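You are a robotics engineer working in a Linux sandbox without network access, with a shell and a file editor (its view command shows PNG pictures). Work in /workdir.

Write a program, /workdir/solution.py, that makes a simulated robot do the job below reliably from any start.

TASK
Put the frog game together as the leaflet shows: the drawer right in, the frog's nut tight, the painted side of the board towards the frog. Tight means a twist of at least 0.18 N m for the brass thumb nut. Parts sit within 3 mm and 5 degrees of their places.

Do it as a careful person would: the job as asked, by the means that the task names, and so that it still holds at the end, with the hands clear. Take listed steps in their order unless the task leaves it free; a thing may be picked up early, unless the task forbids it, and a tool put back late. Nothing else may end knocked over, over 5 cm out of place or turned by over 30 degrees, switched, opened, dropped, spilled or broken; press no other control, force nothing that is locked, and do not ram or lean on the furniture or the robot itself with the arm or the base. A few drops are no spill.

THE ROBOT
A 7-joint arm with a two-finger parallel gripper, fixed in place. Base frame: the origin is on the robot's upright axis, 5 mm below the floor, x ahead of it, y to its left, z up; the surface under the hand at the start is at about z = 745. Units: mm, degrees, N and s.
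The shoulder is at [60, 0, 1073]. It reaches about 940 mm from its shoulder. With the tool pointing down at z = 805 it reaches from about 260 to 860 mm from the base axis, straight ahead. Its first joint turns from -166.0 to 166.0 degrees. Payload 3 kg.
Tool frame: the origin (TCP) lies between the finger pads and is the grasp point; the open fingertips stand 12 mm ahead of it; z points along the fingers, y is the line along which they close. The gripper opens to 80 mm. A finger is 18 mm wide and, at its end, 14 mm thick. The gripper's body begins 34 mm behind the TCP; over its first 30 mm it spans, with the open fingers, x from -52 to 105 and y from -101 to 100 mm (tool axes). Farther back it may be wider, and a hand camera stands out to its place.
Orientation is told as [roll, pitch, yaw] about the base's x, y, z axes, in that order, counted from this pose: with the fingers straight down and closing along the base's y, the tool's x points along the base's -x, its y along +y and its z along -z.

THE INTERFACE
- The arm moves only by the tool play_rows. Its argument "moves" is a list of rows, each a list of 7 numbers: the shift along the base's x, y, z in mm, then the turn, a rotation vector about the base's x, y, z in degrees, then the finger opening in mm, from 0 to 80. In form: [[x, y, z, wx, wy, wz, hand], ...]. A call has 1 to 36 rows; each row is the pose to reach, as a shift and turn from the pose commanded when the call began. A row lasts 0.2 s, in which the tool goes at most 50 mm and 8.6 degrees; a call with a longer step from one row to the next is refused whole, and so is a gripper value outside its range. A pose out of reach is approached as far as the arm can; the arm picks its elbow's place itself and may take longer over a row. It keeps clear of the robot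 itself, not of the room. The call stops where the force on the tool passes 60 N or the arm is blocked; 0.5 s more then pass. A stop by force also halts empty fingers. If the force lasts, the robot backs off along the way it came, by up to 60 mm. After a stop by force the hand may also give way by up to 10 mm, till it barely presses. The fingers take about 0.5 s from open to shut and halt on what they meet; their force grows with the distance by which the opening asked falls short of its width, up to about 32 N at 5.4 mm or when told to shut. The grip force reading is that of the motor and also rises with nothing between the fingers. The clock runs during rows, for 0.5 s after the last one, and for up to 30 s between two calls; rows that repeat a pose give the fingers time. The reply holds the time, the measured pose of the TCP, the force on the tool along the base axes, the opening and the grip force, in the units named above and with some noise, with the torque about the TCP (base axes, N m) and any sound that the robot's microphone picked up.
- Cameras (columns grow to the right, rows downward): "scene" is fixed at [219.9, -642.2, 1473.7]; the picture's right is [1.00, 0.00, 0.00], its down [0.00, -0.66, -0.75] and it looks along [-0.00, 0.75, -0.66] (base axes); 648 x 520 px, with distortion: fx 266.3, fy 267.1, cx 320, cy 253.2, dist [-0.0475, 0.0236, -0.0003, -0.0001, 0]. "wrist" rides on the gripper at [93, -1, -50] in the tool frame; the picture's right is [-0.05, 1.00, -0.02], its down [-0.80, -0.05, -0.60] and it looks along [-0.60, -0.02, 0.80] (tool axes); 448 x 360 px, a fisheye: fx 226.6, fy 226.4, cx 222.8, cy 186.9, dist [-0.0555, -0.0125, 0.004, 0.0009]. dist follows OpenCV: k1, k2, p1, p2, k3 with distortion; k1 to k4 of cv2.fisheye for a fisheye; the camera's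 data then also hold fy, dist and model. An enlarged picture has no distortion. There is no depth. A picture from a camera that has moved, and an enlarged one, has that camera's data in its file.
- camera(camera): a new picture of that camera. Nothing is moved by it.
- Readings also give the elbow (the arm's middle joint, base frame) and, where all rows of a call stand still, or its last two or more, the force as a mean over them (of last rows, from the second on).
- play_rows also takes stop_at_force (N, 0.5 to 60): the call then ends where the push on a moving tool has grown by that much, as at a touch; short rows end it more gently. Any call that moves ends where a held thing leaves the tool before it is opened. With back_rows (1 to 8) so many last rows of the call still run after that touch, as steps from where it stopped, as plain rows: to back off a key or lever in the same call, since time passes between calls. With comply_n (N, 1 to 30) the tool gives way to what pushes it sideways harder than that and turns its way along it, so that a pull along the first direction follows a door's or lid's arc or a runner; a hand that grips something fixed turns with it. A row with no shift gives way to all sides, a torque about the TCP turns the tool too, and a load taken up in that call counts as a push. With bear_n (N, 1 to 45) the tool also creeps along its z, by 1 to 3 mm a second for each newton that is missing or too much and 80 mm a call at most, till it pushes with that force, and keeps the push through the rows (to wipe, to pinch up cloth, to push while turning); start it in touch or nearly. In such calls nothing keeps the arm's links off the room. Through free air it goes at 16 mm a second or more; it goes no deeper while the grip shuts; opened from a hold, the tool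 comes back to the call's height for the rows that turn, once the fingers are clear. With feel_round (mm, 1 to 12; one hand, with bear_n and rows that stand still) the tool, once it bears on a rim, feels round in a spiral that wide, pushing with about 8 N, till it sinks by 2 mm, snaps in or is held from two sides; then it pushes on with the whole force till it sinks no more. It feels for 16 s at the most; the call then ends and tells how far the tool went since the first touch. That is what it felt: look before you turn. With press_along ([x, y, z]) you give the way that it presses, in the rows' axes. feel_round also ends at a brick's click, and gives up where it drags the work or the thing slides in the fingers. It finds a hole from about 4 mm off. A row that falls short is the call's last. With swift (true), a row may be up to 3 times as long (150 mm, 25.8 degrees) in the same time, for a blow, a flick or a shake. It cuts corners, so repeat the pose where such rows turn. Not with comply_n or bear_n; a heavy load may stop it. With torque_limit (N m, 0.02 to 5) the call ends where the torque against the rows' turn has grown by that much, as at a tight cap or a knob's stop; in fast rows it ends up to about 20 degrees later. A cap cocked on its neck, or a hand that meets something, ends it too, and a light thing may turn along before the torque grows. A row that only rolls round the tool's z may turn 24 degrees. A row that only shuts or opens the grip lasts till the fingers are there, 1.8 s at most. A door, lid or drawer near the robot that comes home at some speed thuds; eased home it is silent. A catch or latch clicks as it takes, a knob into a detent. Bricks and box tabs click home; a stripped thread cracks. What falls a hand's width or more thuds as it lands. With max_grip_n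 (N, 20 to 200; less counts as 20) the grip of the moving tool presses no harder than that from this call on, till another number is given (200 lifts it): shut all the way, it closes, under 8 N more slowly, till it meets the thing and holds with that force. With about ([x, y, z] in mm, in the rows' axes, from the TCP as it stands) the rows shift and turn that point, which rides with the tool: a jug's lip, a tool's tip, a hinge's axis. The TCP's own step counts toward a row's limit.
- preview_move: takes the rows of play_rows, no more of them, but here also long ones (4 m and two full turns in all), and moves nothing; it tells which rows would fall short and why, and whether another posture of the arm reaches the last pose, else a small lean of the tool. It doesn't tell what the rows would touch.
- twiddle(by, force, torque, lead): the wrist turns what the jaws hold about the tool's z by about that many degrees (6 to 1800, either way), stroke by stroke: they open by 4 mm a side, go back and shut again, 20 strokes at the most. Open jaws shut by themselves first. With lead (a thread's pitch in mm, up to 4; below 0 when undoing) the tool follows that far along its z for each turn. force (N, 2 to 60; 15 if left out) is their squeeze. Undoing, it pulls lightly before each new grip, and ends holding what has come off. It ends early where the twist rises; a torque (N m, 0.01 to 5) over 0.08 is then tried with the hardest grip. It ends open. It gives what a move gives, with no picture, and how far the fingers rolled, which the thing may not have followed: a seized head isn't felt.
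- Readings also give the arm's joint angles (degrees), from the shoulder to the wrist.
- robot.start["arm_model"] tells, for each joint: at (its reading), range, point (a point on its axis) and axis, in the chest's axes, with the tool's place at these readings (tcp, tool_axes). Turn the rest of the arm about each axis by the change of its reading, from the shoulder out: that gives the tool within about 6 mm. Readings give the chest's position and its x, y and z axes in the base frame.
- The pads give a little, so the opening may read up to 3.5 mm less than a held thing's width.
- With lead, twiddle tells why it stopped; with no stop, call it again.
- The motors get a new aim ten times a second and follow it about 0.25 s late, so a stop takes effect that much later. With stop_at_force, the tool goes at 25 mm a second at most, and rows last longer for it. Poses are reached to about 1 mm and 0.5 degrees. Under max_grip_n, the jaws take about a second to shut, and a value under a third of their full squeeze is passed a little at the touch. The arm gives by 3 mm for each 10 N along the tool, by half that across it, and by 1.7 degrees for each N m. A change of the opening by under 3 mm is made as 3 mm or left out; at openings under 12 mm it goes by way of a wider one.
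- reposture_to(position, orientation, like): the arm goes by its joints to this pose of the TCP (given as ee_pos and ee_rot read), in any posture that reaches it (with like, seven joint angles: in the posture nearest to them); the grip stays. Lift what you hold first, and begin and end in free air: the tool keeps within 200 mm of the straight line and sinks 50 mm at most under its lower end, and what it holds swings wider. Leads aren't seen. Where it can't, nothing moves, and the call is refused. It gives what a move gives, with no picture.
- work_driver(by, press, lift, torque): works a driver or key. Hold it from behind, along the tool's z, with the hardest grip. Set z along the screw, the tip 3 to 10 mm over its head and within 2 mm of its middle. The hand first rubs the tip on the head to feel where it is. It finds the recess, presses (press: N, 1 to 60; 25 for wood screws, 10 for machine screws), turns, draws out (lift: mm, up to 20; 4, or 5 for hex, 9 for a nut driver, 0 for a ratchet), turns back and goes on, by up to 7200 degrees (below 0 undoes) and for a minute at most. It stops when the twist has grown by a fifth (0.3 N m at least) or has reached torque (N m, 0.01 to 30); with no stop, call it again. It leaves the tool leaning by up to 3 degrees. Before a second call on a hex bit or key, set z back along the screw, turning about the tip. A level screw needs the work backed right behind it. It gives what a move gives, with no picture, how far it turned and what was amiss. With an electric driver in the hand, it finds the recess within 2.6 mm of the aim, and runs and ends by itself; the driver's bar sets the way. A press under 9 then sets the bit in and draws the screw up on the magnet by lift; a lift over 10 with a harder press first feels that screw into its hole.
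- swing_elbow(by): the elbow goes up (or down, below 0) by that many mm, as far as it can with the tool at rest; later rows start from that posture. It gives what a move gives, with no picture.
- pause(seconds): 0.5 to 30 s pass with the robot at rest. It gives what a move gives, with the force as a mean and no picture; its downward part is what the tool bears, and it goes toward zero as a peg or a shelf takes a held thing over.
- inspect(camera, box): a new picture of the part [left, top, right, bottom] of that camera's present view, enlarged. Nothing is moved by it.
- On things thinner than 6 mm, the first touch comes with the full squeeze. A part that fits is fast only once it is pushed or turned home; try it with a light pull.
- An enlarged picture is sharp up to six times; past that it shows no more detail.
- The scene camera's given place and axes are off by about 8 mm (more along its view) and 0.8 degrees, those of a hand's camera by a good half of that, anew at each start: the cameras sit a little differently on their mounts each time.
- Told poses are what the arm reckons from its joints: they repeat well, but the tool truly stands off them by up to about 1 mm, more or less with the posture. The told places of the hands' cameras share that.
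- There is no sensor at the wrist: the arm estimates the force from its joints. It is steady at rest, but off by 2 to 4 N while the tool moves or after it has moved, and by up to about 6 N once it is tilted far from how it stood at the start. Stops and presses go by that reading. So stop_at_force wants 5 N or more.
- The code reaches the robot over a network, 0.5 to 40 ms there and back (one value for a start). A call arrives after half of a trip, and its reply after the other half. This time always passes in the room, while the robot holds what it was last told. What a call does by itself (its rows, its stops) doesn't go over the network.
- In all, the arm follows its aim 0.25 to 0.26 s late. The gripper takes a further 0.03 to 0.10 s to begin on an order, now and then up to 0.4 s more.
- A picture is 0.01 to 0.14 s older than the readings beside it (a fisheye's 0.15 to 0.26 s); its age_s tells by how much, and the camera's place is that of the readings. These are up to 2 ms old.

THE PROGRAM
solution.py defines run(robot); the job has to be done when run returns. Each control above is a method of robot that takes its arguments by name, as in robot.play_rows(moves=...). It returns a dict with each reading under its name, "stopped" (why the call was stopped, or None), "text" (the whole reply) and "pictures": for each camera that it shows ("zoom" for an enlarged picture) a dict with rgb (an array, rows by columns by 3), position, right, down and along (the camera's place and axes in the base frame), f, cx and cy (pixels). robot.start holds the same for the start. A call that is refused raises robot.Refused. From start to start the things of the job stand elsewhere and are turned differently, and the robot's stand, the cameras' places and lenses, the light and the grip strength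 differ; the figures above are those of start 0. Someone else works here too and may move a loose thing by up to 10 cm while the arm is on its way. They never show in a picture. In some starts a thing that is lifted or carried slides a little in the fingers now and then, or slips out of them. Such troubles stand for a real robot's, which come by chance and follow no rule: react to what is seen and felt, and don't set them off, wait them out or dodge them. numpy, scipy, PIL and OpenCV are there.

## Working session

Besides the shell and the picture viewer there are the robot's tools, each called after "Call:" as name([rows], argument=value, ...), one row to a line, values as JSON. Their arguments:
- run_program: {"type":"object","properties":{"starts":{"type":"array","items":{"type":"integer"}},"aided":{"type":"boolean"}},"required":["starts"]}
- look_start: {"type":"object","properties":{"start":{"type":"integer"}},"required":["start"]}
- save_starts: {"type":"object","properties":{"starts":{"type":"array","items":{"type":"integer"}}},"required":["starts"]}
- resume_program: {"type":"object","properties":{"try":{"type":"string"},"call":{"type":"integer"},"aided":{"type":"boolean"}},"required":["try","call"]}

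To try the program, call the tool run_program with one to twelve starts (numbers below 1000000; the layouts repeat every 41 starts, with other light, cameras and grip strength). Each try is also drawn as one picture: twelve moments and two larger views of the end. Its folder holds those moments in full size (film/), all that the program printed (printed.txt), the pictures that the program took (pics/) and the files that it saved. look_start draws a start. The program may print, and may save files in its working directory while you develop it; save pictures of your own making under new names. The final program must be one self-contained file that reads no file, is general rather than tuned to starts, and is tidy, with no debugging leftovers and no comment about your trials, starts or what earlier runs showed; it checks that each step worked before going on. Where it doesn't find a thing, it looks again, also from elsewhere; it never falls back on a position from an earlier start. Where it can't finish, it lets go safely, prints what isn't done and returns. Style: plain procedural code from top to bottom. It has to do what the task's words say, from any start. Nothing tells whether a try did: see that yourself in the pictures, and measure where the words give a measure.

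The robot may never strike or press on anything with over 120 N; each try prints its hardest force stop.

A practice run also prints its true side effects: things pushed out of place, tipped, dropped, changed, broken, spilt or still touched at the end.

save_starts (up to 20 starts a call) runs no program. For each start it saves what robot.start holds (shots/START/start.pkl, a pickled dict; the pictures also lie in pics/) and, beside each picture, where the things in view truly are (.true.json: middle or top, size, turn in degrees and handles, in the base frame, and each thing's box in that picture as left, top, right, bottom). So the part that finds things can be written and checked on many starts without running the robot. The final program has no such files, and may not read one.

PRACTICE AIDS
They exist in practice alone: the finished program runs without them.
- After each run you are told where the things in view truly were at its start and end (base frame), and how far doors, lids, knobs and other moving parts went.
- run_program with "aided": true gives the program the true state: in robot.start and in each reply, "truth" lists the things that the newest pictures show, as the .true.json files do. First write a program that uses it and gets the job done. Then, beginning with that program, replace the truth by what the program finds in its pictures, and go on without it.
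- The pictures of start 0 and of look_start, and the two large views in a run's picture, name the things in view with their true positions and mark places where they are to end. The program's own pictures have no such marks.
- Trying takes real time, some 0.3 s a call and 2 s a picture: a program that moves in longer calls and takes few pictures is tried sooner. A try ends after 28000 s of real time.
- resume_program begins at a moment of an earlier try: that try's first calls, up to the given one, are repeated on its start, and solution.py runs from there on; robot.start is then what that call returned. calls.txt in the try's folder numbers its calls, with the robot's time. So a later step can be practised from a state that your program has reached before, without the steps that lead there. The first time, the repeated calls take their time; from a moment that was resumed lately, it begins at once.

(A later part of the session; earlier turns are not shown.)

```bash
cd /workdir && cat src/30_pictures.py; cat dev/show.py
```

```text
# ---------------------------------------------------------------- pictures

def project(pic, points, eye=None):
    eye = pic["eye"] if eye is None else eye
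    d = (np.asarray(points, float) - eye[:3, 3]) @ eye[:3, :3]
    if pic.get("model") == "fisheye":
        r = np.hypot(d[..., 0], d[..., 1]) + 1e-9
        t = np.minimum(np.arctan2(r, d[..., 2]), 1.5)
        gain = t * np.polyval([*pic["dist"][3::-1], 1], t * t) / r
    else:
        gain = 1 / np.maximum(d[..., 2], 1.0)
    return np.stack([pic["cx"] + pic["f"] * d[..., 0] * gain,
                     pic["cy"] + pic.get("fy", pic["f"]) * d[..., 1] * gain], -1)


def sample(image, pixels):
    rows = np.clip(pixels, -9, 9999).astype(np.float32).reshape(-1, *pixels.shape[-2:])
    return cv2.remap(image, rows, None, cv2.INTER_LINEAR).reshape(pixels.shape[:-1] + image.shape[2:])


def seen_at(pic, colour, points):
    """How much the points look like the colour, and whether they are in clear view."""
    pixels = project(pic, points)
    return sample(pic["like"][colour], pixels), sample(pic["clear"], pixels) > 0.99


def fill(image, pixels, value):
    outline = cv2.convexHull((np.clip(pixels, -3e4, 3e4) * 16).astype(np.int32))
    cv2.fillConvexPoly(image, outline, value, shift=4)


def spread(points):
    """The points and more between them, since the lens bends straight edges."""
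    return np.linspace(points[:, None], points[None], 7).reshape(-1, 3)


def ramp(value, none, full):
    return np.clip((value - none) / (full - none), 0, 1)


def likenesses(image):
    """For each colour of the game, how much each pixel looks like it."""
    hue, rich, bright = cv2.split(cv2.cvtColor(cv2.GaussianBlur(image, (0, 0), 0.6) / 255, cv2.COLOR_RGB2HSV))

    def near(centre, width, least):
        return (ramp(np.abs(wrap(hue - centre)), width + 5, width - 3) * ramp(rich, least - 0.06, least + 0.06)
                * ramp(bright, 0.06, 0.14))

    warm = near(47, 26, 0.19)
    golden = ramp((hue - 37) / 12 + (rich - 0.53) / 0.2, -0.3, 0.6)
    return {"deck": near(162, 24, 0.2), "green": near(103, 24, 0.27), "blue": near(222, 18, 0.4),
            "bluish": 3 * ramp((image[..., 2] - image[..., :2].mean(2)) / (image.mean(2) + 10), 0, 1),
            "red": near(6, 17, 0.36), "wood": warm * (1 - 0.5 * golden),
            "brass": warm * (0.7 + 0.3 * golden), "yellow": warm * (0.5 + 0.5 * golden),
            "white": ramp(rich, 0.32, 0.18) * ramp(bright, 0.25, 0.45), "hole": ramp(bright, 0.36, 0.16),
            "gaudy": ramp(rich, 0.15, 0.27) * ramp(bright, 0.06, 0.14), "light": np.log(bright + 0.03),
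            "any": 0 * hue}


def developed(pic):
    """Add the camera's pose, a colour-balanced image and the part that the hand leaves clear."""
    pic = dict(pic, hand=W["hand"], told=shift(*pic["position"]))
    pic["told"][:3, :3] = Rotation.from_matrix(np.array([pic["right"], pic["down"], pic["along"]]).T).as_matrix()
    pic["eye"] = nudged(pic["told"], W["mount"])
    image = pic["rgb"].astype(np.float32)
    cast = "wide cast" if pic.get("model") == "fisheye" else "zoom cast"
    if cast not in W:
        top, low = image.max(2), image.min(2)
        grey = image[(low > 0.65 * top) & (top > 50) & (top < 245)]
        W[cast] = np.median(grey / grey.mean(1, keepdims=True), 0)
    pic["image"] = image / W[cast]
    pic["like"] = likenesses(pic["image"])
    clear = np.ones(image.shape[:2], np.float32)
    for _, points, _ in hand_shape(round(W["gap"]))[:5]:
        fill(clear, project(pic, place(W["hand"], spread(points))), 0)
    if pic.get("model") == "fisheye":
        rows, columns = np.indices(clear.shape)
        clear[np.hypot(columns - pic["cx"], rows - pic["cy"]) > 0.94 * pic["f"]] = 0
    pic["clear"] = cv2.erode(clear, np.ones((5, 5)))
    return pic


def wide():
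    call("pause", seconds=0.5)
    W["wide"] = developed(call("camera", camera="wrist")["pictures"]["wrist"])
    return W["wide"]


def eye_in_hand():
    return nudged(inverse(W["wide"]["hand"]) @ W["wide"]["told"], W["mount"])


def enlarged(points):
    """An enlarged wrist picture that takes in the points, as far as they are in view."""
    size = np.array(W["wide"]["rgb"].shape[1::-1], float)
    pixels = project(W["wide"], points, W["hand"] @ eye_in_hand())
    low = np.clip(pixels.min(0), [30, 5], size - [70, 45])
    high = np.clip(pixels.max(0), low + 40, size - [30, 5])
    call("pause", seconds=0.5)
    return developed(call("inspect", camera="wrist", box=[*map(float, (*low, *high))])["pictures"]["zoom"])


def viewpoint(target, distance, yaw, slant):
    """The hand's pose from which the camera looks at the target, slant degrees off straight down."""
    eye = eye_in_hand()
    hand = turn(z=yaw) @ turn(y=np.degrees(np.arctan2(eye[0, 2], -eye[2, 2])) - slant)
    return shift(*(target - place(hand @ eye, [0, 0, distance]))) @ hand


def level_grid(centre, count, cell):
    """A level grid of points, count cells each way from the centre: columns along x, rows along y."""
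    steps = np.arange(-count, count + 1) * cell
    return centre + np.stack([*np.meshgrid(steps, steps), np.zeros((len(steps),) * 2)], -1)


def without(pic, things):
    """The picture with these things blanked out."""
    clear = np.ones_like(pic["clear"])
    for name, pose in things.items():
        for _, points, _ in shape_of(name)[:1 if name == "leaflet" else None]:
            fill(clear, project(pic, place(pose, spread(points) * W["k"])), 0)
    return dict(pic, clear=pic["clear"] * cv2.erode(clear, np.ones((3, 3))))


def without_load(pic):
    return without(pic, {name: pic["hand"] @ held for name, held in W["held"].items()})


# ---------------------------------------------------------------- fitting shapes to pictures

def first_hits(shape, eye, points):
    """The colour that each ray from the eye through a point meets first, and at what share of the way."""
    nearest, colours = np.full(len(points), np.inf), np.full(len(points), "any", object)
    for colour, _, hull in shape:
        rate = (points - eye) @ hull.equations[:, :3].T
        share = -(hull.equations @ [*eye, 1]) / np.where(rate == 0, 1e-12, rate)
        enter = np.where(rate < 0, share, 0).max(1)
        hit = (enter < np.where(rate >= 0, share, np.inf).min(1)) & (enter < nearest)
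        nearest[hit], colours[hit] = enter[hit], colour
    return colours, nearest


def outline_of(pic, name, pose):
    """Samples of the thing's visible outlines in its own frame: points, outward directions
    and the colours inside and outside."""
    shape, eye = shape_of(name), place(inverse(pose), pic["eye"][:3, 3]) / W["k"]
    spacing = np.ptp(points_of(name, np.eye(4)), axis=0).max() / 60 + 1
    points, outward, own = [], [], []
    for colour, vertices, hull in shape:
        facing = hull.equations @ [*eye, 1] > 0
        for face, corner in np.argwhere(facing[:, None] & ~facing[hull.neighbors] & (colour != "any")):
            a, b = vertices[np.delete(hull.simplices[face], corner)]
            n = int(np.linalg.norm(b - a) / spacing + {"hole": 1.0, "green": 0.0, "blue": 8.0}.get(colour, 0.6))
            if n:
                out = unit(np.cross(b - a, a - eye))
                points += list(a + (np.arange(n)[:, None] + 0.5) / n * (b - a))
                outward += [out * np.sign(out @ (a - vertices.mean(0)))] * n
                own += [colour] * n
    points, outward, own = np.reshape(points, (-1, 3)), np.reshape(outward, (-1, 3)), np.array(own, object)
    inside, inside_at = first_hits(shape, eye, points - 0.3 * outward)
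    outside, outside_at = first_hits(shape, eye, points + 0.9 * outward)
    seen = (inside == own) & (inside_at > 0.95) & (outside != own) & (outside_at > 0.97)
    return points[seen] * W["k"], outward[seen], own[seen], outside[seen]


def find_edges(pic, outline, pose, reach):
    """Seek the outline's edges within reach (mm). Returns the points whose edge was found,
    the edges' pixels and normals, and how many points were in view."""
    points, outward, own, outside = outline
    if reach < 2:  # the frog's body is known only roughly
        points, outward, own, outside = (column[own != "green"] for column in outline)
    at = project(pic, place(pose, points))
    if not len(points):
        return points, at, at, 0
    across = np.cross(outward, unit(points - place(inverse(pose), pic["eye"][:3, 3])))
    along = unit(project(pic, place(pose, points + 0.1 * across)) - at)
    normal = np.stack([-along[:, 1], along[:, 0]], 1)
    rate = 10 * np.sum(normal * (project(pic, place(pose, points + 0.1 * outward)) - at), 1)
    normal *= np.sign(rate)[:, None]
    span = np.clip(reach * np.median(np.abs(rate)), 1.5, 60) + 3
    steps = np.arange(-span, span, 0.5)
    pixels = at[:, None] + steps[:, None] * normal[:, None]
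    likeness = np.zeros(pixels.shape[:2])
    for colour in {*own, *outside}:
        likeness += sample(pic["like"][colour], pixels) * (1.0 * (own == colour) - (outside == colour))[:, None]
    drop = (ndimage.maximum_filter1d(likeness, 7, axis=1, origin=3)
            - ndimage.minimum_filter1d(likeness, 7, axis=1, origin=-3))
    slope = ndimage.gaussian_filter1d(sample(pic["image"], pixels), 1.6, axis=1, order=1, mode="nearest")
    slope = 2 * np.linalg.norm(slope - 0.5 * slope.mean(2, keepdims=True), axis=2)
    clear = ndimage.minimum_filter1d(sample(pic["clear"], pixels) > 0.99, 7, axis=1)
    crest = (slope == ndimage.maximum_filter1d(slope, 3, axis=1)) & clear & (np.abs(steps) < span - 2.9)
    score = crest * np.sqrt(slope) * ramp(drop, 0.15, 0.7) * (1 - 0.5 * (steps / span) ** 2)
    best, rows = np.clip(np.argmax(score, 1), 1, len(steps) - 2), np.arange(len(at))
    before, peak, after = (slope[rows, best + i] for i in (-1, 0, 1))
    offset = steps[best] + 0.25 * np.clip((after - before) / (2 * peak - before - after + 1e-9), -1, 1)
    found = score[rows, best] > 0.4
    return points[found], (at + offset[:, None] * normal)[found], normal[found], clear[:, len(steps) // 2].sum()


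def edge_misses(pic, edges, pose, eye=None, scale=1.0):
    """How many pixels each found edge lies off the outline."""
    points, pixels, normal, _ = edges
    return np.sum((project(pic, place(pose, points * scale), eye) - pixels) * normal, 1)


def solve(misses, values, slack, noise):
    """Robust least squares for values that should stay within about slack of zero."""
    for _ in range(6):
        miss = misses(values)
        rates = np.stack([(misses(values + 0.01 * e) - miss) / 0.01 for e in np.eye(len(values))], 1)
        weight = 0.3 / (noise ** 2 + miss ** 2)
        normal = rates.T @ (rates * weight[:, None]) + np.diag(1 / np.square(slack))
        values = values - np.linalg.solve(normal, rates.T @ (weight * miss) + values / np.square(slack))
    return values


def fit(pics, name, pose, slack, reaches, pivot=None):
    """Fit a thing's outline to pictures. slack: how far it may lie off along and about the pivot's axes,
    else the base's. Returns the pose and the share of the outline that the pictures bear out."""
    def varied(six):
        return nudged(pivot, six) @ inverse(pivot) @ pose

    def misses(six):
        return np.concatenate([edge_misses(p, e, varied(six)) for p, e in zip(pics, edges)])

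    values, pivot = np.zeros(6), shift(*pose[:3, 3]) if pivot is None else pivot
    sharpness = pics[0]["f"] / max(place(inverse(pics[0]["eye"]), pose[:3, 3])[2], 60)
    for reach in reaches:
        edges = [find_edges(p, outline_of(p, name, varied(values)), varied(values), reach) for p in pics]
        values = solve(misses, values, slack, max(0.6, 0.3 * reach * sharpness))
    borne_out = np.sum(np.abs(misses(values)) < max(1.2, 0.6 * sharpness))
    return varied(values), borne_out / max(sum(e[3] for e in edges), 25)


def match(pics, name, rest, centre, window, yaws):
    """Slide and turn a thing's coloured silhouette over pictures, round a centre. rest is its pose
    at x = y = yaw = 0. Returns the best score, 1 at most, and its pose."""
    points = points_of(name, rest)
    middle = (points.min(0) + points.max(0)) / 2
    rest, size = shift(*-middle[:2]) @ rest, np.linalg.norm(np.ptp(points, axis=0))
    cell = size / 110 + 0.5
    n, m = int(0.72 * size / cell) + 8, int(window / cell) + 1
    centre = np.array([centre[0], centre[1], middle[2]])
    shape = [(colour, vertices) for colour, vertices, _ in shape_of(name)
             if colour != "hole" or np.ptp(vertices[:, 0]) > 10]
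    colours = sorted({colour for colour, _ in shape} - {"any"})
    scores = np.zeros((len(yaws), 2 * m + 1, 2 * m + 1))
    for pic in pics:
        pixels = project(pic, level_grid(centre, n + m, cell))
        clear = sample(pic["clear"], pixels)
        like = [sample(pic["like"][colour], pixels) for colour in colours]
        around = np.max([v for v, colour in zip(like, colours) if colour not in ("white", "hole")], 0) * clear
        eye = pic["eye"][:3, 3] - centre
        blur = 2 * np.linalg.norm(eye) / pic["f"] / cell
        for i, yaw in enumerate(yaws):
            pose = turn(z=yaw) @ shift(z=-middle[2]) @ rest
            solids = [(colour, place(pose, vertices * W["k"])) for colour, vertices in shape]
            drawn = np.zeros((2 * n + 1, 2 * n + 1), np.uint8)
            for colour, v in sorted(solids, key=lambda s: s[1][:, 2].max()):
                flat = eye[:2] + (v[:, :2] - eye[:2]) * eye[2] / np.maximum(eye[2] - v[:, 2:], 1)
                fill(drawn, flat / cell + n, 99 if colour == "any" else colours.index(colour) + 1)
            masks = [np.float32(drawn == j + 1) for j in range(len(colours))]
            weights = np.array([mask.sum() + 1e-6 for mask in masks]) ** 0.5
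            for mask, v, weight in zip(masks, like, weights):
                scores[i] += cv2.matchTemplate((2 * v - 1) * clear, mask, cv2.TM_CCORR) / weight / weights.sum()
            band = np.float32(np.abs(cv2.distanceTransform(np.uint8(drawn == 0), cv2.DIST_L2, 3) - blur - 3) <= 2)
            scores[i] -= cv2.matchTemplate(around, band, cv2.TM_CCORR) / (band.sum() + 1)
    i, row, column = np.unravel_index(np.argmax(scores), scores.shape)
    x, y = centre[0] + (column - m) * cell, centre[1] + (row - m) * cell
    return scores.max() / len(pics), upright(x, y, 0, yaws[i]) @ rest, (x, y), yaws[i]


def search(pics, name, rests, centre, window):
    """The best match of a thing near a centre, in any of its ways to rest and turned any way."""
    yaws = np.arange(0, 180, 3) if name == "board" else np.arange(0, 360, 10)  # the board may show as a thin line
    rough = [(*match(pics, name, rest, centre, window, yaws), rest) for rest in rests]
    _, _, centre, yaw, rest = max(rough, key=lambda found: found[0])
    return match(pics, name, rest, centre, 12, yaw + np.arange(-8, 9, 2))[:2]


# show.py out cols size pkls...  : draws dumps with their fitted outlines
exec(open('/workdir/dev/off.py').read())
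ims=[]
for f in sys.argv[4:]:
    if f.endswith('png'): im=cv2.imread(f)[:,:,::-1].copy()
    else:
        reset(); p=load(f); im=p['rgb'].copy()
        for n,pose in p.get('things',()): draw(p,n,pose,im)
    s=int(sys.argv[3])/im.shape[1]; im=cv2.resize(im,None,fx=s,fy=s,interpolation=cv2.INTER_AREA if s<1 else cv2.INTER_CUBIC)
    cv2.putText(im,f.split('start')[-1][:-4],(3,12),0,0.4,(255,0,255),1); ims.append(im)
cam.W(sys.argv[1],cam.tile(ims,int(sys.argv[2])))
```

```bash
cd /workdir && cat src/50_handling.py
```

```text
# ---------------------------------------------------------------- picking up and putting down

# In the case's frame: where each part belongs, and how far it may be turned there.
SEATS = {"drawer": (0, -13.5, -60, [0]), "frog": (0, 20, 0, [0]), "nut": (62, 20, 4, [0, 180]),
         "wheel": (0, -45, 28, [0, 180]), "first hoop": (-80, -45, -11, [0, 180]),
         "second hoop": (80, -45, -11, [0, 180]), "board": (0, 67.5, 0, [0])}
# Where a small part is taken when it lies askew or in a corner, the best place first.
WAISTS = {"frog": [(0, -13, 39), (55, 0, 2)], "nut": [(0, 0, 9)], "hoop": [(0, 0, 34)], "wheel": [(0, 0, 9)]}
# How far a part may sit off in the fingers, along and about the hand's axes, and how much more once it has slid.
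PLAY = {"drawer": ((0.3, 0.05, 0.1, 0.03, 1.5, 0.03), (4, 0, 4, 0, 5, 0)),
        "board": ((0.3, 0.6, 0.1, 0.2, 1.5, 0.2), (0.3, 0, 4, 0, 5, 0)),
        "nut": ((0.05, 0.3, 4, 0.05, 0.05, 0.05), 0),
        "other": ((0.5, 0.3, 0.1, 0.15, 0.4, 2), (0.5, 0, 4, 0, 5, 0))}
STROKE = 60  # the hand can turn this far on the nut without meeting the frog


def seats_of(name):
    *point, yaws = SEATS[name]
    spins = range(-48, 49, 12) if name == "wheel" else [0]
    return [upright(*np.array(point) * W["k"], yaw) @ turn(x=spin) for yaw in yaws for spin in spins]


def drawer_in_by(depth):
    """The held drawer's pose in the case's frame, with its back that deep in the opening."""
    return shift(0, depth - 161.5 * W["k"], -57.5 * W["k"])


def grips_of(name):
    """The ways to hold a part. Each has the hand's pose in the part's frame as it takes hold and once the
    pads have squared the part, the width gripped and a price."""
    def family(point, yaws, most_lean, width, price=0.0, roll=0.0, back=0.0):
        return [{"take": upright(*point, yaw) @ turn(x=roll) @ turn(y=lean) @ shift(z=back),
                 "hold": upright(*point, STROKE / 2 if name == "nut" else yaw) @ turn(y=lean) @ shift(z=back),
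                 "width": width * k, "price": price + (lean / 12) ** 2 + abs(roll)}
                for yaw in yaws for lean in range(-most_lean, most_lean + 1, 12)]

    k = W["k"]
    if name == "drawer":
        return [g for s in SIDES for g in family((37.5 * k * s, -15, 41 * k - 14), (-90, 90), 24, 6)]
    if name == "frog":
        return [g for up in (3, 6) for g in family((0, -13 * k, 38 * k + up), (-90, 90), 72, 39, up - 3)]
    if name == "nut":
        return family((0, 0, 14 * k + 4), range(0, 360, 15), 0, 24)
    if name == "wheel":  # by the axle's ends, or by two paddles
        return family((0, 0, 0), (-90, 90), 48, 62, back=6) + family((0, 0, 11 * k), (0, 180), 36, 26, 60, back=5)
    if name == "board":
        return [g for x, roll, yaw in product((-75, -60, -45, 45, 60, 75), range(-18, 19, 6), (0, 180))
                for g in family((x * k, 0, 120 * k - 12), [yaw], 36, 8,
                                (x / 45) ** 2 + 8 * ((x > 0) == (yaw == 0)), roll)]
    # A hoop is held across its legs or by its crown.
    return family((0, 0, 64.8 * k - 28), (-90, 90), 36, 54) + family((0, 0, 61 * k), (0, 180), 24, 6, 15, back=3)


def grip_from(name, hand, span, price):
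    """The grip on what lies between the fingers at a pose of the hand, raised till their tips clear the table."""
    def between_pads(pose, depth):
        x, y, z = place(inverse(pose) @ W["at"][name], body(name)[1] * W["k"]).T
        y = y[(np.abs(x) < 11) & (np.abs(y) < span) & (z > -depth)]
        return (np.ptp(y), (y.min() + y.max()) / 2) if len(y) else (0, 0)

    width, middle = between_pads(hand, 14)
    hand = hand @ shift(y=middle)
    tips = place(hand, corners((-9.3, 9.3), (-width / 2 - 23, width / 2 + 23), [-12.2]))
    rise = max(0, W["table"] + 1 - tips[:, 2].min())
    holds = width < 70 and between_pads(shift(z=rise) @ hand, 12)[0] > max(1, width - 5)
    take = inverse(W["at"][name]) @ shift(z=rise) @ hand
    return {"take": take, "hold": take, "width": width, "price": price + rise if holds else np.inf, "loose": True}


def leaning_grips(name, spin):
    """Grips by which a tumbled part can be turned up, closing spin degrees off its x."""
    pose, grips = W["at"][name] @ upright(*np.array(WAISTS[kind_of(name)][0]) * W["k"], spin), []
    slope = np.degrees(np.arcsin(pose[2, 0]))
    for side, lean, askew, back in product(SIDES, range(-24, 55, 6), np.arange(0, min(abs(slope), 16) + 1, 8), (0, 7)):
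        roll = side * (slope - np.sign(slope) * askew)
        hand = upright(*pose[:3, 3], yaw_of(pose) - 90 * side) @ turn(x=roll) @ turn(y=lean) @ shift(z=back)
        grips.append(grip_from(name, hand, 32, (lean / 12) ** 2 + askew + back))
    return grips


def loose_grips(name):
    """Grips from above, turned and leaning any way, that only serve to get a small part into the open."""
    pose, k, grips = W["at"][name], W["k"], []
    waists = enumerate(place(pose, np.array(WAISTS[kind_of(name)]) * k))
    for (rank, middle), angle, side in product(waists, range(0, 181, 15), SIDES):
        across, span = yaw_of(pose) + angle, 45
        if kind_of(name) == "hoop":  # by its wire
            radial = pose @ shift(z=38 * k) @ turn(y=-angle)
            middle, across, span = place(radial, 24 * k * X), yaw_of(radial), 10
        for lean, roll in product((0, -18, 15, 27, 39), (0, -20, 20)):
            aside = shift(np.clip(lean / 3, -6, 6))  # keeps the fingertips off what the hand leans away from
            hand = upright(*middle, across + 90 * side) @ aside @ turn(x=roll) @ turn(y=lean)
            grip = grip_from(name, hand, span, abs(wrap(4 * angle)) / 10 + abs(lean) / 4 + abs(roll) / 2)
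            grips.append(dict(grip, price=grip["price"] + 15 + 2 * rank * grip["width"]))  # a plate, square on
    return grips


def grips_with_seats(name):
    """The part's grips, each with its best seat and the trouble of bringing the part there added to its price."""
    known, grips, things = {}, [], all_but(name)
    seats = [drawer_in_by(55)] if name == "drawer" else seats_of(name)
    also = {"drawer": [shift(y=-65)], "nut": [turn(z=-STROKE)]}.get(name, [])
    for grip in grips_of(name):
        options = []
        for seat in seats:
            poses = [W["at"]["case"] @ seat @ change @ grip["hold"] for change in (np.eye(4), *also)]
            key = tuple(poses[0].round(2).flat)
            if key not in known:
                known[key] = sum(trouble(pose, grip["width"] + 9, things) for pose in poses)
            options.append(dict(grip, seat=seat, price=grip["price"] + known[key] + (tilt_of(poses[0]) / 24) ** 2))
        grips.append(min(options, key=lambda option: option["price"]))
    return grips


def easiest(grips, name, things):
    """The least troublesome grip on a part among the things, and its cost."""
    least, best = np.inf, None
    for grip in sorted(grips, key=lambda grip: grip["price"]):
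        if grip["price"] < least:
            total = grip["price"] + trouble(things[name] @ grip["take"], min(80, grip["width"] + 16), things)
            if total < least:
                least, best = total, grip
    return best, least


def holding(grip):
    return W["gap"] > 2 and ("loose" in grip or -3.5 < W["gap"] - grip["width"] < 6)


def pick_up(name, grip):
    """Take a part, looking at it on the way down, and lift it. False if it has moved or isn't in the fingers."""
    def over(height):
        return shift(z=height) @ W["at"][name] @ grip["take"]

    W["opening"], planned = 80, W["at"][name]
    if travel(aloft(over(55))) or not look(name):
        return False
    if off_by(planned, W["at"][name])[0] > 3 and easiest([grip], name, W["at"])[0] is None:
        return False
    if off_by(W["hand"], over(55))[0] > 15 and (feel(over(55)) or not look(name)):
        return False
    W["opening"] = grip["width"] + 16
    move(over(55), over(55))
    feel(over(0))
    W["failed poses"].append(over(0))  # till it holds
    if not near(W["hand"], over(0), 2.5, 3):
        log("blocked", name, six(inverse(over(0)) @ W["hand"]), W["joints"])  # DEV
        return False
    settle(over(0))
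    fingers(0)
    miss = inverse(W["hand"]) @ over(0)
    log("grip", name, W["gap"], grip["width"], six(miss), "" if holding(grip) else "BAD")  # DEV
    if holding(grip):
        W["failed poses"].pop()
        W["taken from"] = W["at"].pop(name)
        W["seated"].discard(name)
        W["held"][name] = shift(miss[0, 3], 0, miss[2, 3]) @ turn(y=rotvec(miss)[1]) @ inverse(grip["hold"])
        move(shift(z=30) @ W["hand"], step=5)
    return holding(grip)


def let_go():
    """Open the fingers a little and draw them up out of the way."""
    fingers(W["gap"] + 9)
    for name in list(W["held"]):
        W["at"][name] = W["hand"] @ W["held"].pop(name)
    move(shift(z=25) @ W["hand"], step=8)
    travel(aloft(W["hand"]))


def measure_load(name, grip):
    """See how the part sits in the fingers by now. False if it has gone or can't be made out."""
    hand, held, big = W["hand"], W["held"][name], name in ("drawer", "board")
    pic = enlarged(around(name, hand @ held, 10))
    if not holding(grip):
        return False
    pic["like"]["blue"] = pic["like"]["bluish"]  # the board is seen at a grazing angle
    shown = "bore" if name == "nut" else name  # only that stands out against the frog's brass plate
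    slack, sliding = PLAY.get(name, PLAY["other"])
    pose, quality = fit([pic], shown, hand @ held, slack, (3, 1.5, 1), hand)
    starts = [shift(z=-down) @ hand @ turn(y=tipped) @ held for down, tipped in product((0, 10, 20), (0, -12, 12))]
    slid = max((fit([pic], shown, start, np.add(slack, sliding), (12, 8, 4, 2, 1.2, 1), hand)
                for start in starts[:1 if name == "nut" else None]), key=lambda found: found[1])
    if slid[1] > quality + (0.08 if name == "board" else 0.2):
        log("SLID", quality, slid[1])  # DEV
        pose, quality = slid
    dump(pic, "held_" + name, (shown, pose), old=hand @ held, quality=quality, pivot=hand)  # DEV
    known_better = name in ("drawer", "nut") and near(pose @ inverse(held), hand, 3.5 if big else 2, 2 if big else 6)
    if quality > 0.25 and not known_better:
        W["held"][name] = inverse(hand) @ pose
    return quality > 0.25


def put_down(name, pose):
    """Set the held part down at a pose and let go. False if it slipped out on the way or nothing bears it there."""
    frame, tilted = upright(*pose[:3, 3], bearing(pose[:3, 3])), tilt_of(pose) > 5  # a tilted part gives way unfelt
    hand = min((frame @ turn(y=-lean) @ inverse(frame) @ pose @ inverse(W["held"][name]) for lean in range(0, 19, 3)),
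               key=lambda hand: max(1.2, strain(hand)))
    if travel(aloft(hand)) and W["gap"] < 2:
        return False
    landed = feel(shift(z=22) @ hand) or feel(shift(z=-1.5 if tilted else -14) @ hand, force=6, step=1.5) or tilted
    if not landed:
        W["top"][1][1] += 40  # the table's near edge lies farther in
    elif W["gap"] > 2:
        let_go()
    return name not in W["held"]


def plan_aside(name, grips, rest, later=(), path=(), limit=np.inf):
    """One of the grips, and a free place on the table, off the case's path, for a part to rest at, where one
    of the later grips costs less than the limit. Empty if there is none."""
    grips = [dict(grip, take=grip["hold"], price=easiest([grip], name, W["at"])[1], first=grip) for grip in grips]
    (frame, low, high), things, options = W["top"], all_but(name), []
    things.update({"moved case": pose for pose in path[-1:]})
    spots = place(frame, corners(np.arange(low[0], high[0], 30), np.arange(low[1], high[1], 30), [0]))
    outline, way_in = (corners(np.linspace(-half - 6, half + 6, 15), np.linspace(front - 6, back + 6, 15), [0])
                       for half, front, back, _ in zones()[:2])
    taken = KDTree(np.vstack([*(place(pose, body(other)[1][::3] * W["k"]) for other, pose in things.items()),
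                              *(place(pose, outline) for pose in path),
                              *(place(pose, way_in) for pose in path[-1:])])[:, :2])
    size = np.linalg.norm(points_of(name, rest)[:, :2], axis=1).max()
    room = np.minimum(taken.query(spots[:, :2])[0], np.minimum(30 - overhang(spots), max(size + 70, 120)))
    order = np.argsort(np.linalg.norm(spots - W["at"][name][:3, 3], axis=1) - 8 * room)
    for (x, y, _), yaw in product(spots[order[:120]], range(0, 360, 30)):
        if len(options) > 15 or all(grip["price"] == np.inf for grip in grips):
            break
        pose = upright(x, y, 0, yaw) @ rest
        skin = place(pose, body(name)[1][::7] * W["k"])
        if overhang(skin).max() < -15 and taken.query(skin[:, :2])[0].min() > 12 < gaps_round(name, pose, things).min():
            grip, there = easiest(grips, name, {**things, name: pose})
            onward = easiest(later, name, {**things, name: pose})[1] if grip and later else 0
            if grip and onward < limit:
                options.append((there + onward + len(options) / 5, grip["first"], pose))
    if options or later: log("aside", name, round(tilt_of(rest)), len(options), *[(round(o[0]), six(o[2])) for o in sorted(options, key=lambda o: o[0])[:1]])  # DEV
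    return min(options, key=lambda option: option[0], default=[0])[1:]


def set_aside(name, grip, pose):
    square = "loose" not in grip
    if not (pick_up(name, grip) and (not square or measure_load(name, grip)) and put_down(name, pose)):
        return False
    if square or see_how_it_lies(name, W["at"][name]):
        return True
    give_up_for_lost(name, W["at"][name])
    return False


def upset(name):
    return kind_of(name) in TUMBLED and tilt_of(W["at"][name]) > 25


def plan_laying(name, path=(), limit=np.inf):
    """How to lay a part down elsewhere. An upset one is turned up as far as the hand can, else taken into the open."""
    if not upset(name):
        grips = grips_of(name)
        if kind_of(name) in WAISTS and easiest(grips, name, W["at"])[1] > 100:
            grips += loose_grips(name)
        return plan_aside(name, grips, rests_of(name)[0], grips_with_seats(name), path, limit)
    pose, later = W["at"][name], []
    spin = heading(pose[2]) - 90 if abs(pose[2, 0]) > 0.5 else 0  # where its x is steep, the fingers close level
    grips = leaning_grips(name, spin)
    tilts = [0] if kind_of(name) == "hoop" else [0, 12, 24, 36, 90, 102, 108]  # let go, they rock to a rest
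    for tilt in sorted({side * tilt for tilt in tilts for side in SIDES if tilt < tilt_of(pose) - 20}, key=abs):
        rest = shift(z=3 * (name == "nut")) @ resting(name, turn(x=tilt) @ turn(z=-spin))
        fitting = [grip for grip in grips if over_table(rest @ grip["hold"], grip["width"] + 16)]
        plan = plan_aside(name, fitting, rest, path=path)
        if plan:
            return plan
        later += [dict(grip, price=abs(tilt)) for grip in fitting]
    return plan_aside(name, grips + loose_grips(name), shift(*-pose[:2, 3]) @ pose, later, path)
```

```bash
cd /workdir && cat src/40_survey.py; cat src/15_shapes.py
```

```text
# ---------------------------------------------------------------- finding the things

COLOURS = {"case": "deck", "board": "blue", "drawer": "wood", "frog": "green", "drilled": "wood",
           "wheel": "red", "nut": "brass", "hoop": "brass"}
STANDS_AT = {"case": DECK, "board": 6, "wheel": 13}  # heights of the things' frames over the table
# The other ways in which parts come to lie, as turns about their x and y.
TUMBLED = {"frog": [(68, 0), (-90, 0), (-115, 32), (-115, -32), (100, 46), (108, -25), (75, -76), (0, -115), (20, 135)],
           "nut": [(180, 0), (90, 0)], "hoop": [(90, 0), (70, 0), (110, 0)]}
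ON_TABLE = ["board", "drawer", "frog", "drilled", "wheel", "nut"]  # the big things are sought first
FLAT = (10, 10, 0.03, 0.02, 0.02, 10)  # the slack of a thing that stands on something


def resting(name, tumble):
    return shift(z=W["table"] - points_of(name, tumble)[:, 2].min()) @ tumble


def rests_of(name):
    """A thing's ways to rest on the table, the usual one first, as poses at x = y = yaw = 0."""
    usual = shift(z=W["table"] + STANDS_AT.get(name, 0) * W["k"])
    return [usual] + [resting(name, turn(*tumble)) for tumble in TUMBLED.get(kind_of(name), [])]


def spot(pics, name, rests):
    """Seek a thing all over the table. Returns its pose, or None."""
    pics, cell = [without(pic, all_but(name)) for pic in pics], 4
    points = points_of(name, rests[0])
    grid = level_grid([*SHOULDER[:2], points[:, 2].mean()], 250, cell)
    like, clear = np.moveaxis([seen_at(pic, COLOURS[kind_of(name)], grid) for pic in pics], 1, 0)
    votes = (like * clear).sum(0) / (clear.sum(0) + 1)
    blur = np.ptp(points[:, 0]) / 6 / cell
    votes = cv2.GaussianBlur(votes, (0, 0), blur) - cv2.GaussianBlur(votes, (0, 0), 4 * blur)
    votes *= overhang(grid) < 150 if "top" in W else np.abs(np.linalg.norm(grid - grid[250, 250], axis=2) - 620) < 380
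    peaks = (votes == ndimage.maximum_filter(votes, int(5 * blur) + 3)) & (votes > 0.15 * votes.max())
    score, pose = {"case": -1, "board": -0.1, "drawer": 0.25}.get(name, 0.08), None
    for tried, peak in enumerate(grid[peaks][np.argsort(-votes[peaks])[:10]]):
        if tried >= 4 and score > 0.25:
            break
        nearest = sorted(pics, key=lambda pic: np.linalg.norm(pic["eye"][:3, 3] - peak)
                         / (seen_at(pic, "any", level_grid(peak, 3, blur * cell))[1].mean() + 0.01))[:3]
        found = search(nearest, name, rests, peak, 15 + 2 * blur * cell)
        if found[0] > score:
            (score, pose), best = found, nearest
    W["score"] = score  # DEV
    return None if pose is None else fit(best, name, pose, FLAT, (8, 4, 2))[0]


def brighter(pics, light, dark, most):
    """How much brighter the first points look than the second."""
    total = 0
    for pic in pics:
        (a, clear_a), (b, clear_b) = seen_at(pic, "light", light), seen_at(pic, "light", dark)
        total = total + np.clip(a - b, -most, most) * clear_a * clear_b
    return total


def find_leaflet(pics):
    """The middle of the leaflet's foot, from the edges of the bright sheet. The pose holds its size too."""
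    pics = [without(dict(pic, eye=nudged(pic["told"], W["mount"])), all_but("leaflet")) for pic in pics]
    case = W["at"]["case"][:3, 3]
    frames = [upright(*case[:2], W["table"], bearing(case) - 90 + a) for a in np.arange(-36, 36.1, 1.5)]
    grid = corners(np.arange(-480, 481, 15), np.arange(40, 520, 4), [0]).reshape(65, -1, 3)
    scores, greys = [], [dict(pic, clear=pic["clear"] * (pic["like"]["gaudy"] < 0.9)) for pic in pics]
    for frame in frames:
        edge = brighter(greys, place(frame, grid + 5 * Y), place(frame, grid - 5 * Y), 0.25)
        printed = sum(np.prod(seen_at(pic, "gaudy", place(frame, grid + 70 * Y)), 0) for pic in pics)
        scores.append(ndimage.uniform_filter1d(edge, 27, axis=0, mode="constant")
                      * ramp(cv2.blur(printed, (20, 27)), 0, 0.3))
    W["leaf scores"] = np.array(scores) if "robot" not in W else 0  # DEV
    i, column, row = np.unravel_index(np.argmax(scores), np.shape(scores))
    frame, xs = frames[i] @ shift(*grid[column, row]), np.arange(130, 320, 2)
    sheet, sides = frame @ turn(x=55), corners(xs, np.arange(10, 240, 10), [0]).reshape(len(xs), -1, 3)
    left, right = (xs[np.argmax(ndimage.gaussian_filter1d(brighter(
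        pics, place(sheet, (sides - 6 * X) * [s, 1, 1]), place(sheet, (sides + 6 * X) * [s, 1, 1]), 0.25).sum(1), 2))]
        for s in SIDES)
    return frame @ shift((right - left) / 2) @ np.diag([(left + right) / 400 / W["k"]] * 3 + [1])


def find_table_top(pics):
    """A frame on the table's near edge, and in it the bounds of the part that surely is table."""
    pics, case = [without(pic, W["at"]) for pic in pics], W["at"]["case"][:3, 3]
    things = np.vstack([points_of(name, pose) for name, pose in all_but("leaflet").items()])
    frames = [upright(*case[:2], W["table"], bearing(case) - 90 + a) for a in np.arange(-30, 30.1, 0.5)]
    frames = [frame @ shift(y=place(inverse(frame), things)[:, 1].min()) for frame in frames]
    grid = corners(np.arange(-450, 451, 10), np.arange(-200, 20, 2), [0]).reshape(91, -1, 3)
    sides = [(place(frame, grid + 3 * Y), place(frame, grid - 3 * Y)) for frame in frames]
    scores = [sum(np.abs(cv2.blur(brighter([pic], *both, 0.08), (1, 7))) for pic in pics).sum(0) for both in sides]
    i, row = np.unravel_index(np.argmax(scores), np.shape(scores))
    W["edge scores"] = np.array(scores)  # DEV
    frame = frames[i] @ shift(y=grid[0, row, 1])
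    things = place(inverse(frame), [*things, W["at"]["leaflet"][:3, 3]])[:, :2]
    return frame, np.array([things[:, 0].min() - 10, 0]), things.max(0) + 10


def find_seam(pic, side):
    """The edges where a finger's white meets its black pad, in the hand's frame."""
    points = np.vstack([corners([-9.2], [49.2 * side], np.linspace(-7, 5, 12)),
                        corners(np.linspace(-7.7, 7.7, 12), [49.2 * side], [5.9])])
    shifts = corners([0], np.arange(-14, 14, 0.4), np.arange(-14, 14, 0.4))
    light, dark = (place(pic["hand"], points + shifts[:, None] + y * side * Y) for y in (0.8, -0.8))
    best = shifts[np.argmax(brighter([pic], light, dark, 1).sum(1))]
    outline = points, np.tile(-side * Y, (24, 1)), np.full(24, "light", object), np.full(24, "any", object)
    return find_edges(pic, outline, pic["hand"] @ shift(*best), 1)


def calibrate(seams, pics, reaches):
    """Fit the camera's mount, the case's pose and the game's size to the fingers' seams and views of the case."""
    def eye(values, i):
        return nudged(pics[i]["told"], values[:6] + values[11 + 6 * i:17 + 6 * i])

    def misses(values):
        pose, scale = start @ upright(*values[6:10]), (1 + values[10] / 250) / W["k"]
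        return np.concatenate([edge_misses(p, e, p["hand"], nudged(p["told"], values[:6])) / 3 for p, e in seams]
                              + [edge_misses(pics[i], e, pose, eye(values, i), scale) for i, e in enumerate(edges)])

    start = upright(*W["at"]["case"][:3, 3], yaw_of(W["at"]["case"]))
    values = np.r_[W["mount"], np.zeros(4), 250 * (W["k"] - 1), np.zeros(6 * len(pics))]
    slack = [4] * 3 + [0.4] * 3 + [20] * 5 + ([0.3] * 3 + [0.04] * 3) * len(pics)
    for reach in reaches:
        views, case = [dict(pic, eye=eye(values, i)) for i, pic in enumerate(pics)], W["at"]["case"]
        edges = [find_edges(pic, outline_of(pic, "case", case), case, reach) for pic in views]
        values = solve(misses, values, slack, max(0.5, reach / 3))
        W["mount"], W["at"]["case"], W["k"] = values[:6], start @ upright(*values[6:10]), 1 + values[10] / 250
    W["table"] = W["at"]["case"][2, 3] - DECK * W["k"]
    return np.sum(np.abs(misses(values)) < 1.2) / (sum(e[3] for e in edges) + 48)


def paint_in_front(pics, board):
    """Above zero if the pictures show that the board's front (-y) is the painted side, below if it isn't."""
    vote = 0
    for pic, side in product(pics, SIDES):
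        face = place(board, corners(np.linspace(-45, 45, 15), [4 * side], np.linspace(60, 105, 10)) * W["k"])
        facing = side * unit(pic["eye"][:3, 3] - face.mean(0)) @ board[:3, 1]
        blue, clear = seen_at(pic, "blue", face)
        vote += side * max(0, facing - 0.15) * np.mean((blue - 0.85) * clear)
    return vote


def find_parts(pics, names):
    """Find things that stand on the table in their usual way."""
    at, k = W["at"], W["k"]
    for name in names:
        pose = spot(pics, name, rests_of(name)[:1])
        if pose is None:
            continue
        at[name] = pose
        W.setdefault("scores", {})[name] = round(W["score"], 2)  # DEV
        if name == "board":
            W["scores"]["paint"] = round(paint_in_front(pics, pose), 2)  # DEV
            at["board"] = pose @ turn(z=0 if paint_in_front(pics, pose) > 0 else 180)
            at["groove"] = fit(pics, "groove", pose @ shift(z=-6 * k), (8, 8, 0.1, 0.05, 0.05, 0.5), (12, 6, 3))[0]
        if name == "drilled":
            if abs(wrap(yaw_of(pose) - W.setdefault("rack yaw", yaw_of(pose)))) > 90:
                at["drilled"] = pose @ turn(z=180)
            for hoop, side in W["racked"].items():
                at[hoop] = fit(pics, "hoop", at["drilled"] @ shift(45 * k * side, 0, 6 * k), FLAT, (3, 2))[0]


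def look_from(target, distance, yaws, slant):
    """Take the camera to the handiest of these views of a target, or as near to it as there is room."""
    poses = [shift(*(-back * turn(z=bearing(target))[:3, 0])) @ aloft(viewpoint(target, distance, yaw, slant))
             for back in range(0, 200, 30) for yaw in yaws]
    return travel(min(poses, key=lambda pose: max(3, trouble(pose, 80, W["at"]))))


def overview():
    """Enlarged pictures of the whole table, from its near and from its far side, each time from other places."""
    pics, W["opening"] = [], 0 if W["held"] else 80
    aside, askew, distance = [(0, 0, 630), (9, 25, 660), (-9, -25, 600)][W["overviews"] % 3]
    W["overviews"] += 1
    for twist, side in ((0, -1), (0, 0), (0, 1), (180, 1), (180, 0), (180, -1)):
        away = W["middle"] + 32 * side + aside
        look_from(polar(away, distance, W["table"]), 500, [away + twist + askew, away + twist], 14)
        pics.append(without_load(enlarged(place(W["hand"] @ eye_in_hand(), ring(100 * Z, 68)))))
        dump(pics[-1], "ov")  # DEV
    return pics


def find_case(seams):
    """Look round for the case. Returns wide pictures of it and its neighbours, or None."""
    first = bearing(W["hand"][:3, 3])
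    for away in first + np.array([0, 40, -40, 80, -80]):
        look_from(polar(np.clip(away, -130, 130), 620, W["table"]), 500, [away], 14)
        case = spot([wide()], "case", rests_of("case"))
        if case is None:
            continue
        pics, table, W["at"]["case"] = [], W["table"], case
        for away in bearing(case[:3, 3]) + np.array([-24, 0, 24]):
            look_from(polar(away, 640, table), 500, [away], 14)
            pics.append(wide())
            dump(pics[-1], "sv")  # DEV
        W["at"]["case"] = search(pics, "case", rests_of("case"), case[:3, 3], 50)[1]
        if calibrate(seams, pics, (16, 12, 8, 4, 2)) > 0.6:
            return pics
        W.update(at={}, k=1.0, table=table)
    return None


def survey():
    """Calibrate the hand's camera on the case, and find the leaflet and the parts."""
    move(shift(z=max(0, 1130 - W["hand"][2, 3])) @ W["hand"])
    wide()
    enlarged(place(W["hand"] @ eye_in_hand(), ring(100 * Z, 68)))  # mostly grey, which gives the colour cast
    seams = []
    for side in SIDES:
        pic = enlarged(place(W["hand"], corners([-9], (28 * side, 70 * side), (-14, 22))))
        pic["clear"][:] = 1
        seams.append((pic, find_seam(pic, side)))
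        dump(pic, "seam")  # DEV
    pics = find_case(seams)
    if pics is None:
        return False
    case, close = W["at"]["case"], []
    W["middle"] = bearing(case[:3, 3])
    W["at"]["leaflet"] = find_leaflet(pics)
    for twist, slant, distance in ((0, 15, 340), (85, 35, 250), (0, 45, 230), (-75, 35, 250)):
        look_from(case[:3, 3], distance, [W["middle"] + twist], slant)
        close.append(enlarged(place(case, corners((-130, 130), (-85, 85), [0]) * W["k"])))
        dump(close[-1], "cal")  # DEV
    if calibrate(seams, close, (8, 4, 2, 1.2, 1)) < 0.55:
        return False
    views = overview()
    W["at"]["leaflet"] = find_leaflet(pics + views)
    find_parts(views, ON_TABLE)
    W["top"] = find_table_top(views)
    return True


def overhang(points):
    """How far points lie outside the known part of the table."""
    frame, low, high = W["top"]
    points = place(inverse(frame), points)[..., :2]
    return np.maximum(low - points, points - high).max(-1)


def around(name, pose, margin):
    return (points_of(name, pose)[:, None] + margin * corners(SIDES, SIDES, (-0.5, 0.5))).reshape(-1, 3)


def note(name, pose):
    """Keep a thing's new pose. What is in the case goes with it."""
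    if name == "case":
        for part in W["seated"]:
            W["at"][part] = pose @ inverse(W["at"]["case"]) @ W["at"][part]
    W["at"][name] = pose


def look(name):
    """Measure a thing anew from where the hand is. False if it isn't where it was."""
    pic = without_load(enlarged(around(name, W["at"][name], 15)))
    slack = np.add(FLAT, [0, 0, 0.3 * (name == "case"), 0, 0, 0])
    pose, quality = max((fit([pic], name, W["at"][name], slack, reaches)
                         for reaches in ((3, 1.5, 1), (14, 8, 4, 2, 1.2, 1))), key=lambda found: found[1])
    dump(pic, "look_" + name, (name, pose), old=W["at"][name], quality=quality)  # DEV
    found = quality > (0.2 if kind_of(name) == "hoop" else 0.4)  # its legs hardly show against wood
    if found:
        note(name, pose)
    return found


def see_how_it_lies(name, guess):
    """Look closely, from three sides, at where a part may have tumbled. True if it is made out there."""
    pics, middle = [], points_of(name, guess).mean(0)
    for twist in (-70, 30, 130):
        look_from(middle, 230, bearing(middle) + twist + np.array([0, 30, -30]), 25)
        pics.append(enlarged(around(name, guess, 25)))
    bare = [without(pic, all_but(name)) for pic in pics]
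    starts = [*(search(bare, name, [rest], middle, 30)[1] for rest in rests_of(name)), guess]
    fits = [fit(pics, name, start, (10, 10, 5, 10, 10, 10), (8, 4, 2, 2, 1.2)) for start in starts]
    level = fit(pics, name, starts[0], FLAT, (8, 4, 2, 2, 1.2))
    pose, quality = max((level[0], 1.15 * level[1]), *fits, key=lambda found: found[1])
    for i, pic in enumerate(pics): dump(pic, f"lies{i}_{name}", (name, pose))  # DEV
    log("lies", name, np.array([q for _, q in fits]), six(pose), tilt_of(pose))  # DEV
    if quality > 0.35:
        W["at"][name] = pose
    return quality > 0.35


def find_again():
    """Look over the table for whatever isn't seated or held, since something has been moved or has fallen."""
    pics = overview()
    case = search(pics, "case", rests_of("case"), W["at"]["case"][:3, 3], 130)[1]
    case, quality = fit(pics, "case", case, FLAT, (8, 4, 2))
    log("again", six(inverse(W["at"]["case"]) @ case), quality)  # DEV
    if quality > 0.4:
        note("case", case)
    sought = [name for name in ON_TABLE if name not in (*W["seated"], *W["held"], *W["fallen"])]
    before = {name: W["at"].pop(name) for name in (*sought, *W["racked"], *["groove"] * ("board" in sought))
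              if name in W["at"]}
    find_parts(pics, sought)
    W["at"].update({**before, **W["at"]})
    for name in W["fallen"]:
        pose = spot(pics, name, rests_of(name))
        log("fallen", name, W["score"])  # DEV
        if not any(guess is not None and see_how_it_lies(name, guess) for guess in (pose, W["at"][name])):
            W["at"][name] = W["at"]["case"] @ seats_of(name)[0]  # the next go checks whether it stayed behind there


# ---------------------------------------------------------------- shapes

# A shape is a list of convex solids, each a colour, its corners and their hull.

def solid(colour, points):
    points = np.array(points, float)
    return colour, points, ConvexHull(points)


def block(colour, xs, ys, zs):
    return solid(colour, corners(xs, ys, zs))


def ring(centre, r, axis=Z, n=24):
    u = unit(np.cross(axis, X if abs(axis[0]) < 0.9 else Y))
    a = np.linspace(0, 2 * np.pi, n, endpoint=False)[:, None]
    return np.array(centre) + r * (np.cos(a) * u + np.sin(a) * np.cross(axis, u))


def rod(colour, a, b, r, n=12):
    axis = unit(np.subtract(b, a, dtype=float))
    return solid(colour, [*ring(a, r, axis, n), *ring(b, r, axis, n)])


def egg(colour, centre, radii, lean=0.0):
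    ball = np.vstack([ring(Z * np.sin(a), np.cos(a), n=12) for a in np.linspace(-1.4, 1.4, 7)])
    return solid(colour, place(shift(*centre) @ turn(x=lean), 1.015 * ball * radii))


DECK = 69.0  # the case's frame is the middle of its deck, this high over the table
HOLES = np.array([[-80, -45, 0], [-80, 20, 0], [0, -45, 0], [80, -45, 0]], float)
SIDES = (-1, 1)
WIRE = [(24, 0, 0), *[(24 * np.cos(a), 0, 38 + 24 * np.sin(a)) for a in np.linspace(0, np.pi, 9)],
        (-24, 0, 0)]
SHAPES = {
    "case": [block("red", (-125, 125), (-80, 80), (-66, -14)),
             block("deck", (-125, 125), (-80, 80), (-14, 0)),
             *[rod("white", h, h + 0.05 * Z, 17.95, 32) for h in HOLES],
             *[rod("hole", h, h + 0.1 * Z, 15.85, 32) for h in HOLES],
             *[block("wood", (100 * s, 122 * s), (55.5, 79.5), (0, 50)) for s in SIDES],
             *[block("any", (19 * s, 23.5 * s), (-53.8, -36.2), (0, 35)) for s in SIDES]],
    "drawer": [block("wood", (-112, 112), (-54.5, 75.5), (0, 4)),
               *[block("wood", (x - 3, x + 3), (-54.5, 75.5), (0, 41)) for x in (-109, -37.5, 37.5, 109)],
               block("wood", (-109, 109), (75.5, 81.5), (0, 41)),
               block("yellow", (-112, 112), (-62.5, -54.5), (2, 44.5)),
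               rod("wood", (0, -80.3, 22), (0, -72.8, 22), 10)],
    "frog": [solid("brass", [(x, y * s, z) for x, y in ((-40.5, 12), (-24, 24), (24, 24), (74.5, 12))
                             for s in SIDES for z in (0, 4)]),
             *[rod("hole", (x, 0, 3.95), (x, 0, 4.05), 3.5, 16) for x in (-33, 62)],
             egg("green", (0, 5, 19), (18, 19, 16)),
             egg("green", (0, -17, 30), (19, 18, 7), 10),
             egg("green", (0, -9, 45), (19.5, 19, 7), -44),
             *[egg("green", (17 * s, 7, 15), (6.7, 16, 10)) for s in SIDES],
             *[egg("green", (14 * s, -16, 19), (4.5, 4.5, 15)) for s in SIDES],
             *[egg("any", (11 * s, -3, 53), (5.5, 5.5, 5.5)) for s in SIDES]],
    "nut": [rod("brass", (0, 0, 4), (0, 0, 14), 12.05, 32), rod("any", (0, 0, 0), (0, 0, 4), 8),
            *[rod("hole", (0, 0, z - 0.05), (0, 0, z + 0.05), 3.3, 16) for z in (0, 14)]],
    "wheel": [*[solid(colour, place(turn(x=a), corners((-18, 18), (2.5, 17), (-1.3, 1.3))))
                for colour, a in (("yellow", 45), ("red", 135), ("yellow", 225), ("red", 315))],
              rod("any", (-31, 0, 0), (31, 0, 0), 3)],
    "hoop": [rod("brass", a, b, 2.9) for a, b in zip(WIRE, WIRE[1:])],
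    "board": [block("blue", (-108, 108), (-4, 4), (0, 120))],
    "groove": [block("wood", (-70, 70), (5 * s, 30 * s), (0, 26)) for s in SIDES],
    "drilled": [block("wood", (-85, 85), (-18, 18), (0, 18))],
    "leaflet": [solid("white", [(200 * s, y, z) for s in SIDES for y, z in ((0, 0), (178, 256), (190, 0))]),
                block("any", (-900, 900), (200, 260), (0, 700))],  # with the wall behind it
}
SHAPES.update(knob=SHAPES["drawer"][-1:], bore=SHAPES["nut"][-1:])


def kind_of(name):
    return name.split()[-1]


def shape_of(name):
    return SHAPES[kind_of(name)]


def points_of(name, pose):
    return place(pose, np.vstack([points for _, points, _ in shape_of(name)]) * W["k"])


@lru_cache
def hand_shape(gap):
    """The hand in its own frame: z runs up the fingers, the camera is at -x. It sees the first five solids."""
    shape = [block("any", (-22, 22), (-101, 101), (34, 100))]
    for s in SIDES:
        y = s * (gap / 2 + np.array([0, 14.5, 8, 12, 26.5]))
        shape.append(block("any", (-9.3, 9.3), y[:2], (-12.2, 6)))
        shape.append(solid("any", [*corners((-9.3, 9.3), y[1:3], [6]), *corners((-10.5, 10.5), y[3:], (23, 36))]))
    return shape + [block("any", (-32, 32), (-101, 101), (55, 100)), block("any", (22, 52), (-16, 16), (45, 100)),
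                    block("any", (-118, -76), (-16, 16), (42, 110)), rod("any", 100 * Z, 280 * Z, 62)]
```

```bash
cd /workdir && R=runs/044_start122; python3 dev/show.py /tmp/a.png 3 520 $R/323_look_first_hoop.pkl $R/326_look_first_hoop.pkl $R/358_look_second_hoop.pkl $R/361_look_second_hoop.pkl $R/386_look_second_hoop.pkl $R/389_look_second_hoop.pkl; ls $R/pics | sed -n 1,400p | grep -E "^(358|361|326)"; grep -hE "look_(first|second)_hoop" runs/04[34]_*/log.txt | awk '{print $NF}' | sort -n | tr '\n' ' '
```

```text
326_zoom.json
326_zoom.png
0.14 0.14 0.14 0.15 0.16 0.16 0.16 0.16 0.17 0.17 0.17 0.18 0.21 0.21 0.22 0.23 0.23 0.23 0.23 0.24 0.28 0.29 0.29 0.29 0.38 0.40 0.43 0.43 0.43 0.43 0.44 0.44 0.47 0.47 0.49 0.52 0.52 0.52 0.53 0.53 0.55 0.56 0.57 0.57 0.57 0.57 0.58 0.59 0.59 0.59 0.61 0.61 0.62 0.65 0.65 0.65 0.65 0.66 0.66 0.66 0.67 0.67 0.67 0.68 0.69 0.69 0.69 0.70 0.70 0.70 0.71 0.72 0.72 0.72 0.73 0.73 0.73 0.74 0.74 0.74 0.75 0.75 0.75 0.75 0.75 0.76 0.76 0.76 0.76 0.76 0.76 0.76 0.76 0.76 0.77 0.77 0.77 0.77 0.77 0.77 0.77 0.77 0.78 0.78 0.78 0.78 0.78 0.78 0.78 0.78 0.78 0.78 0.78 0.79 0.79 0.79 0.79 0.80 0.80 0.80 0.80 0.81 0.81 0.81 0.81 0.81 0.82 0.83 0.83 0.83 0.84 0.84 0.86 0.86 0.88 0.88 0.88 0.90 0.93 0.93 
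```

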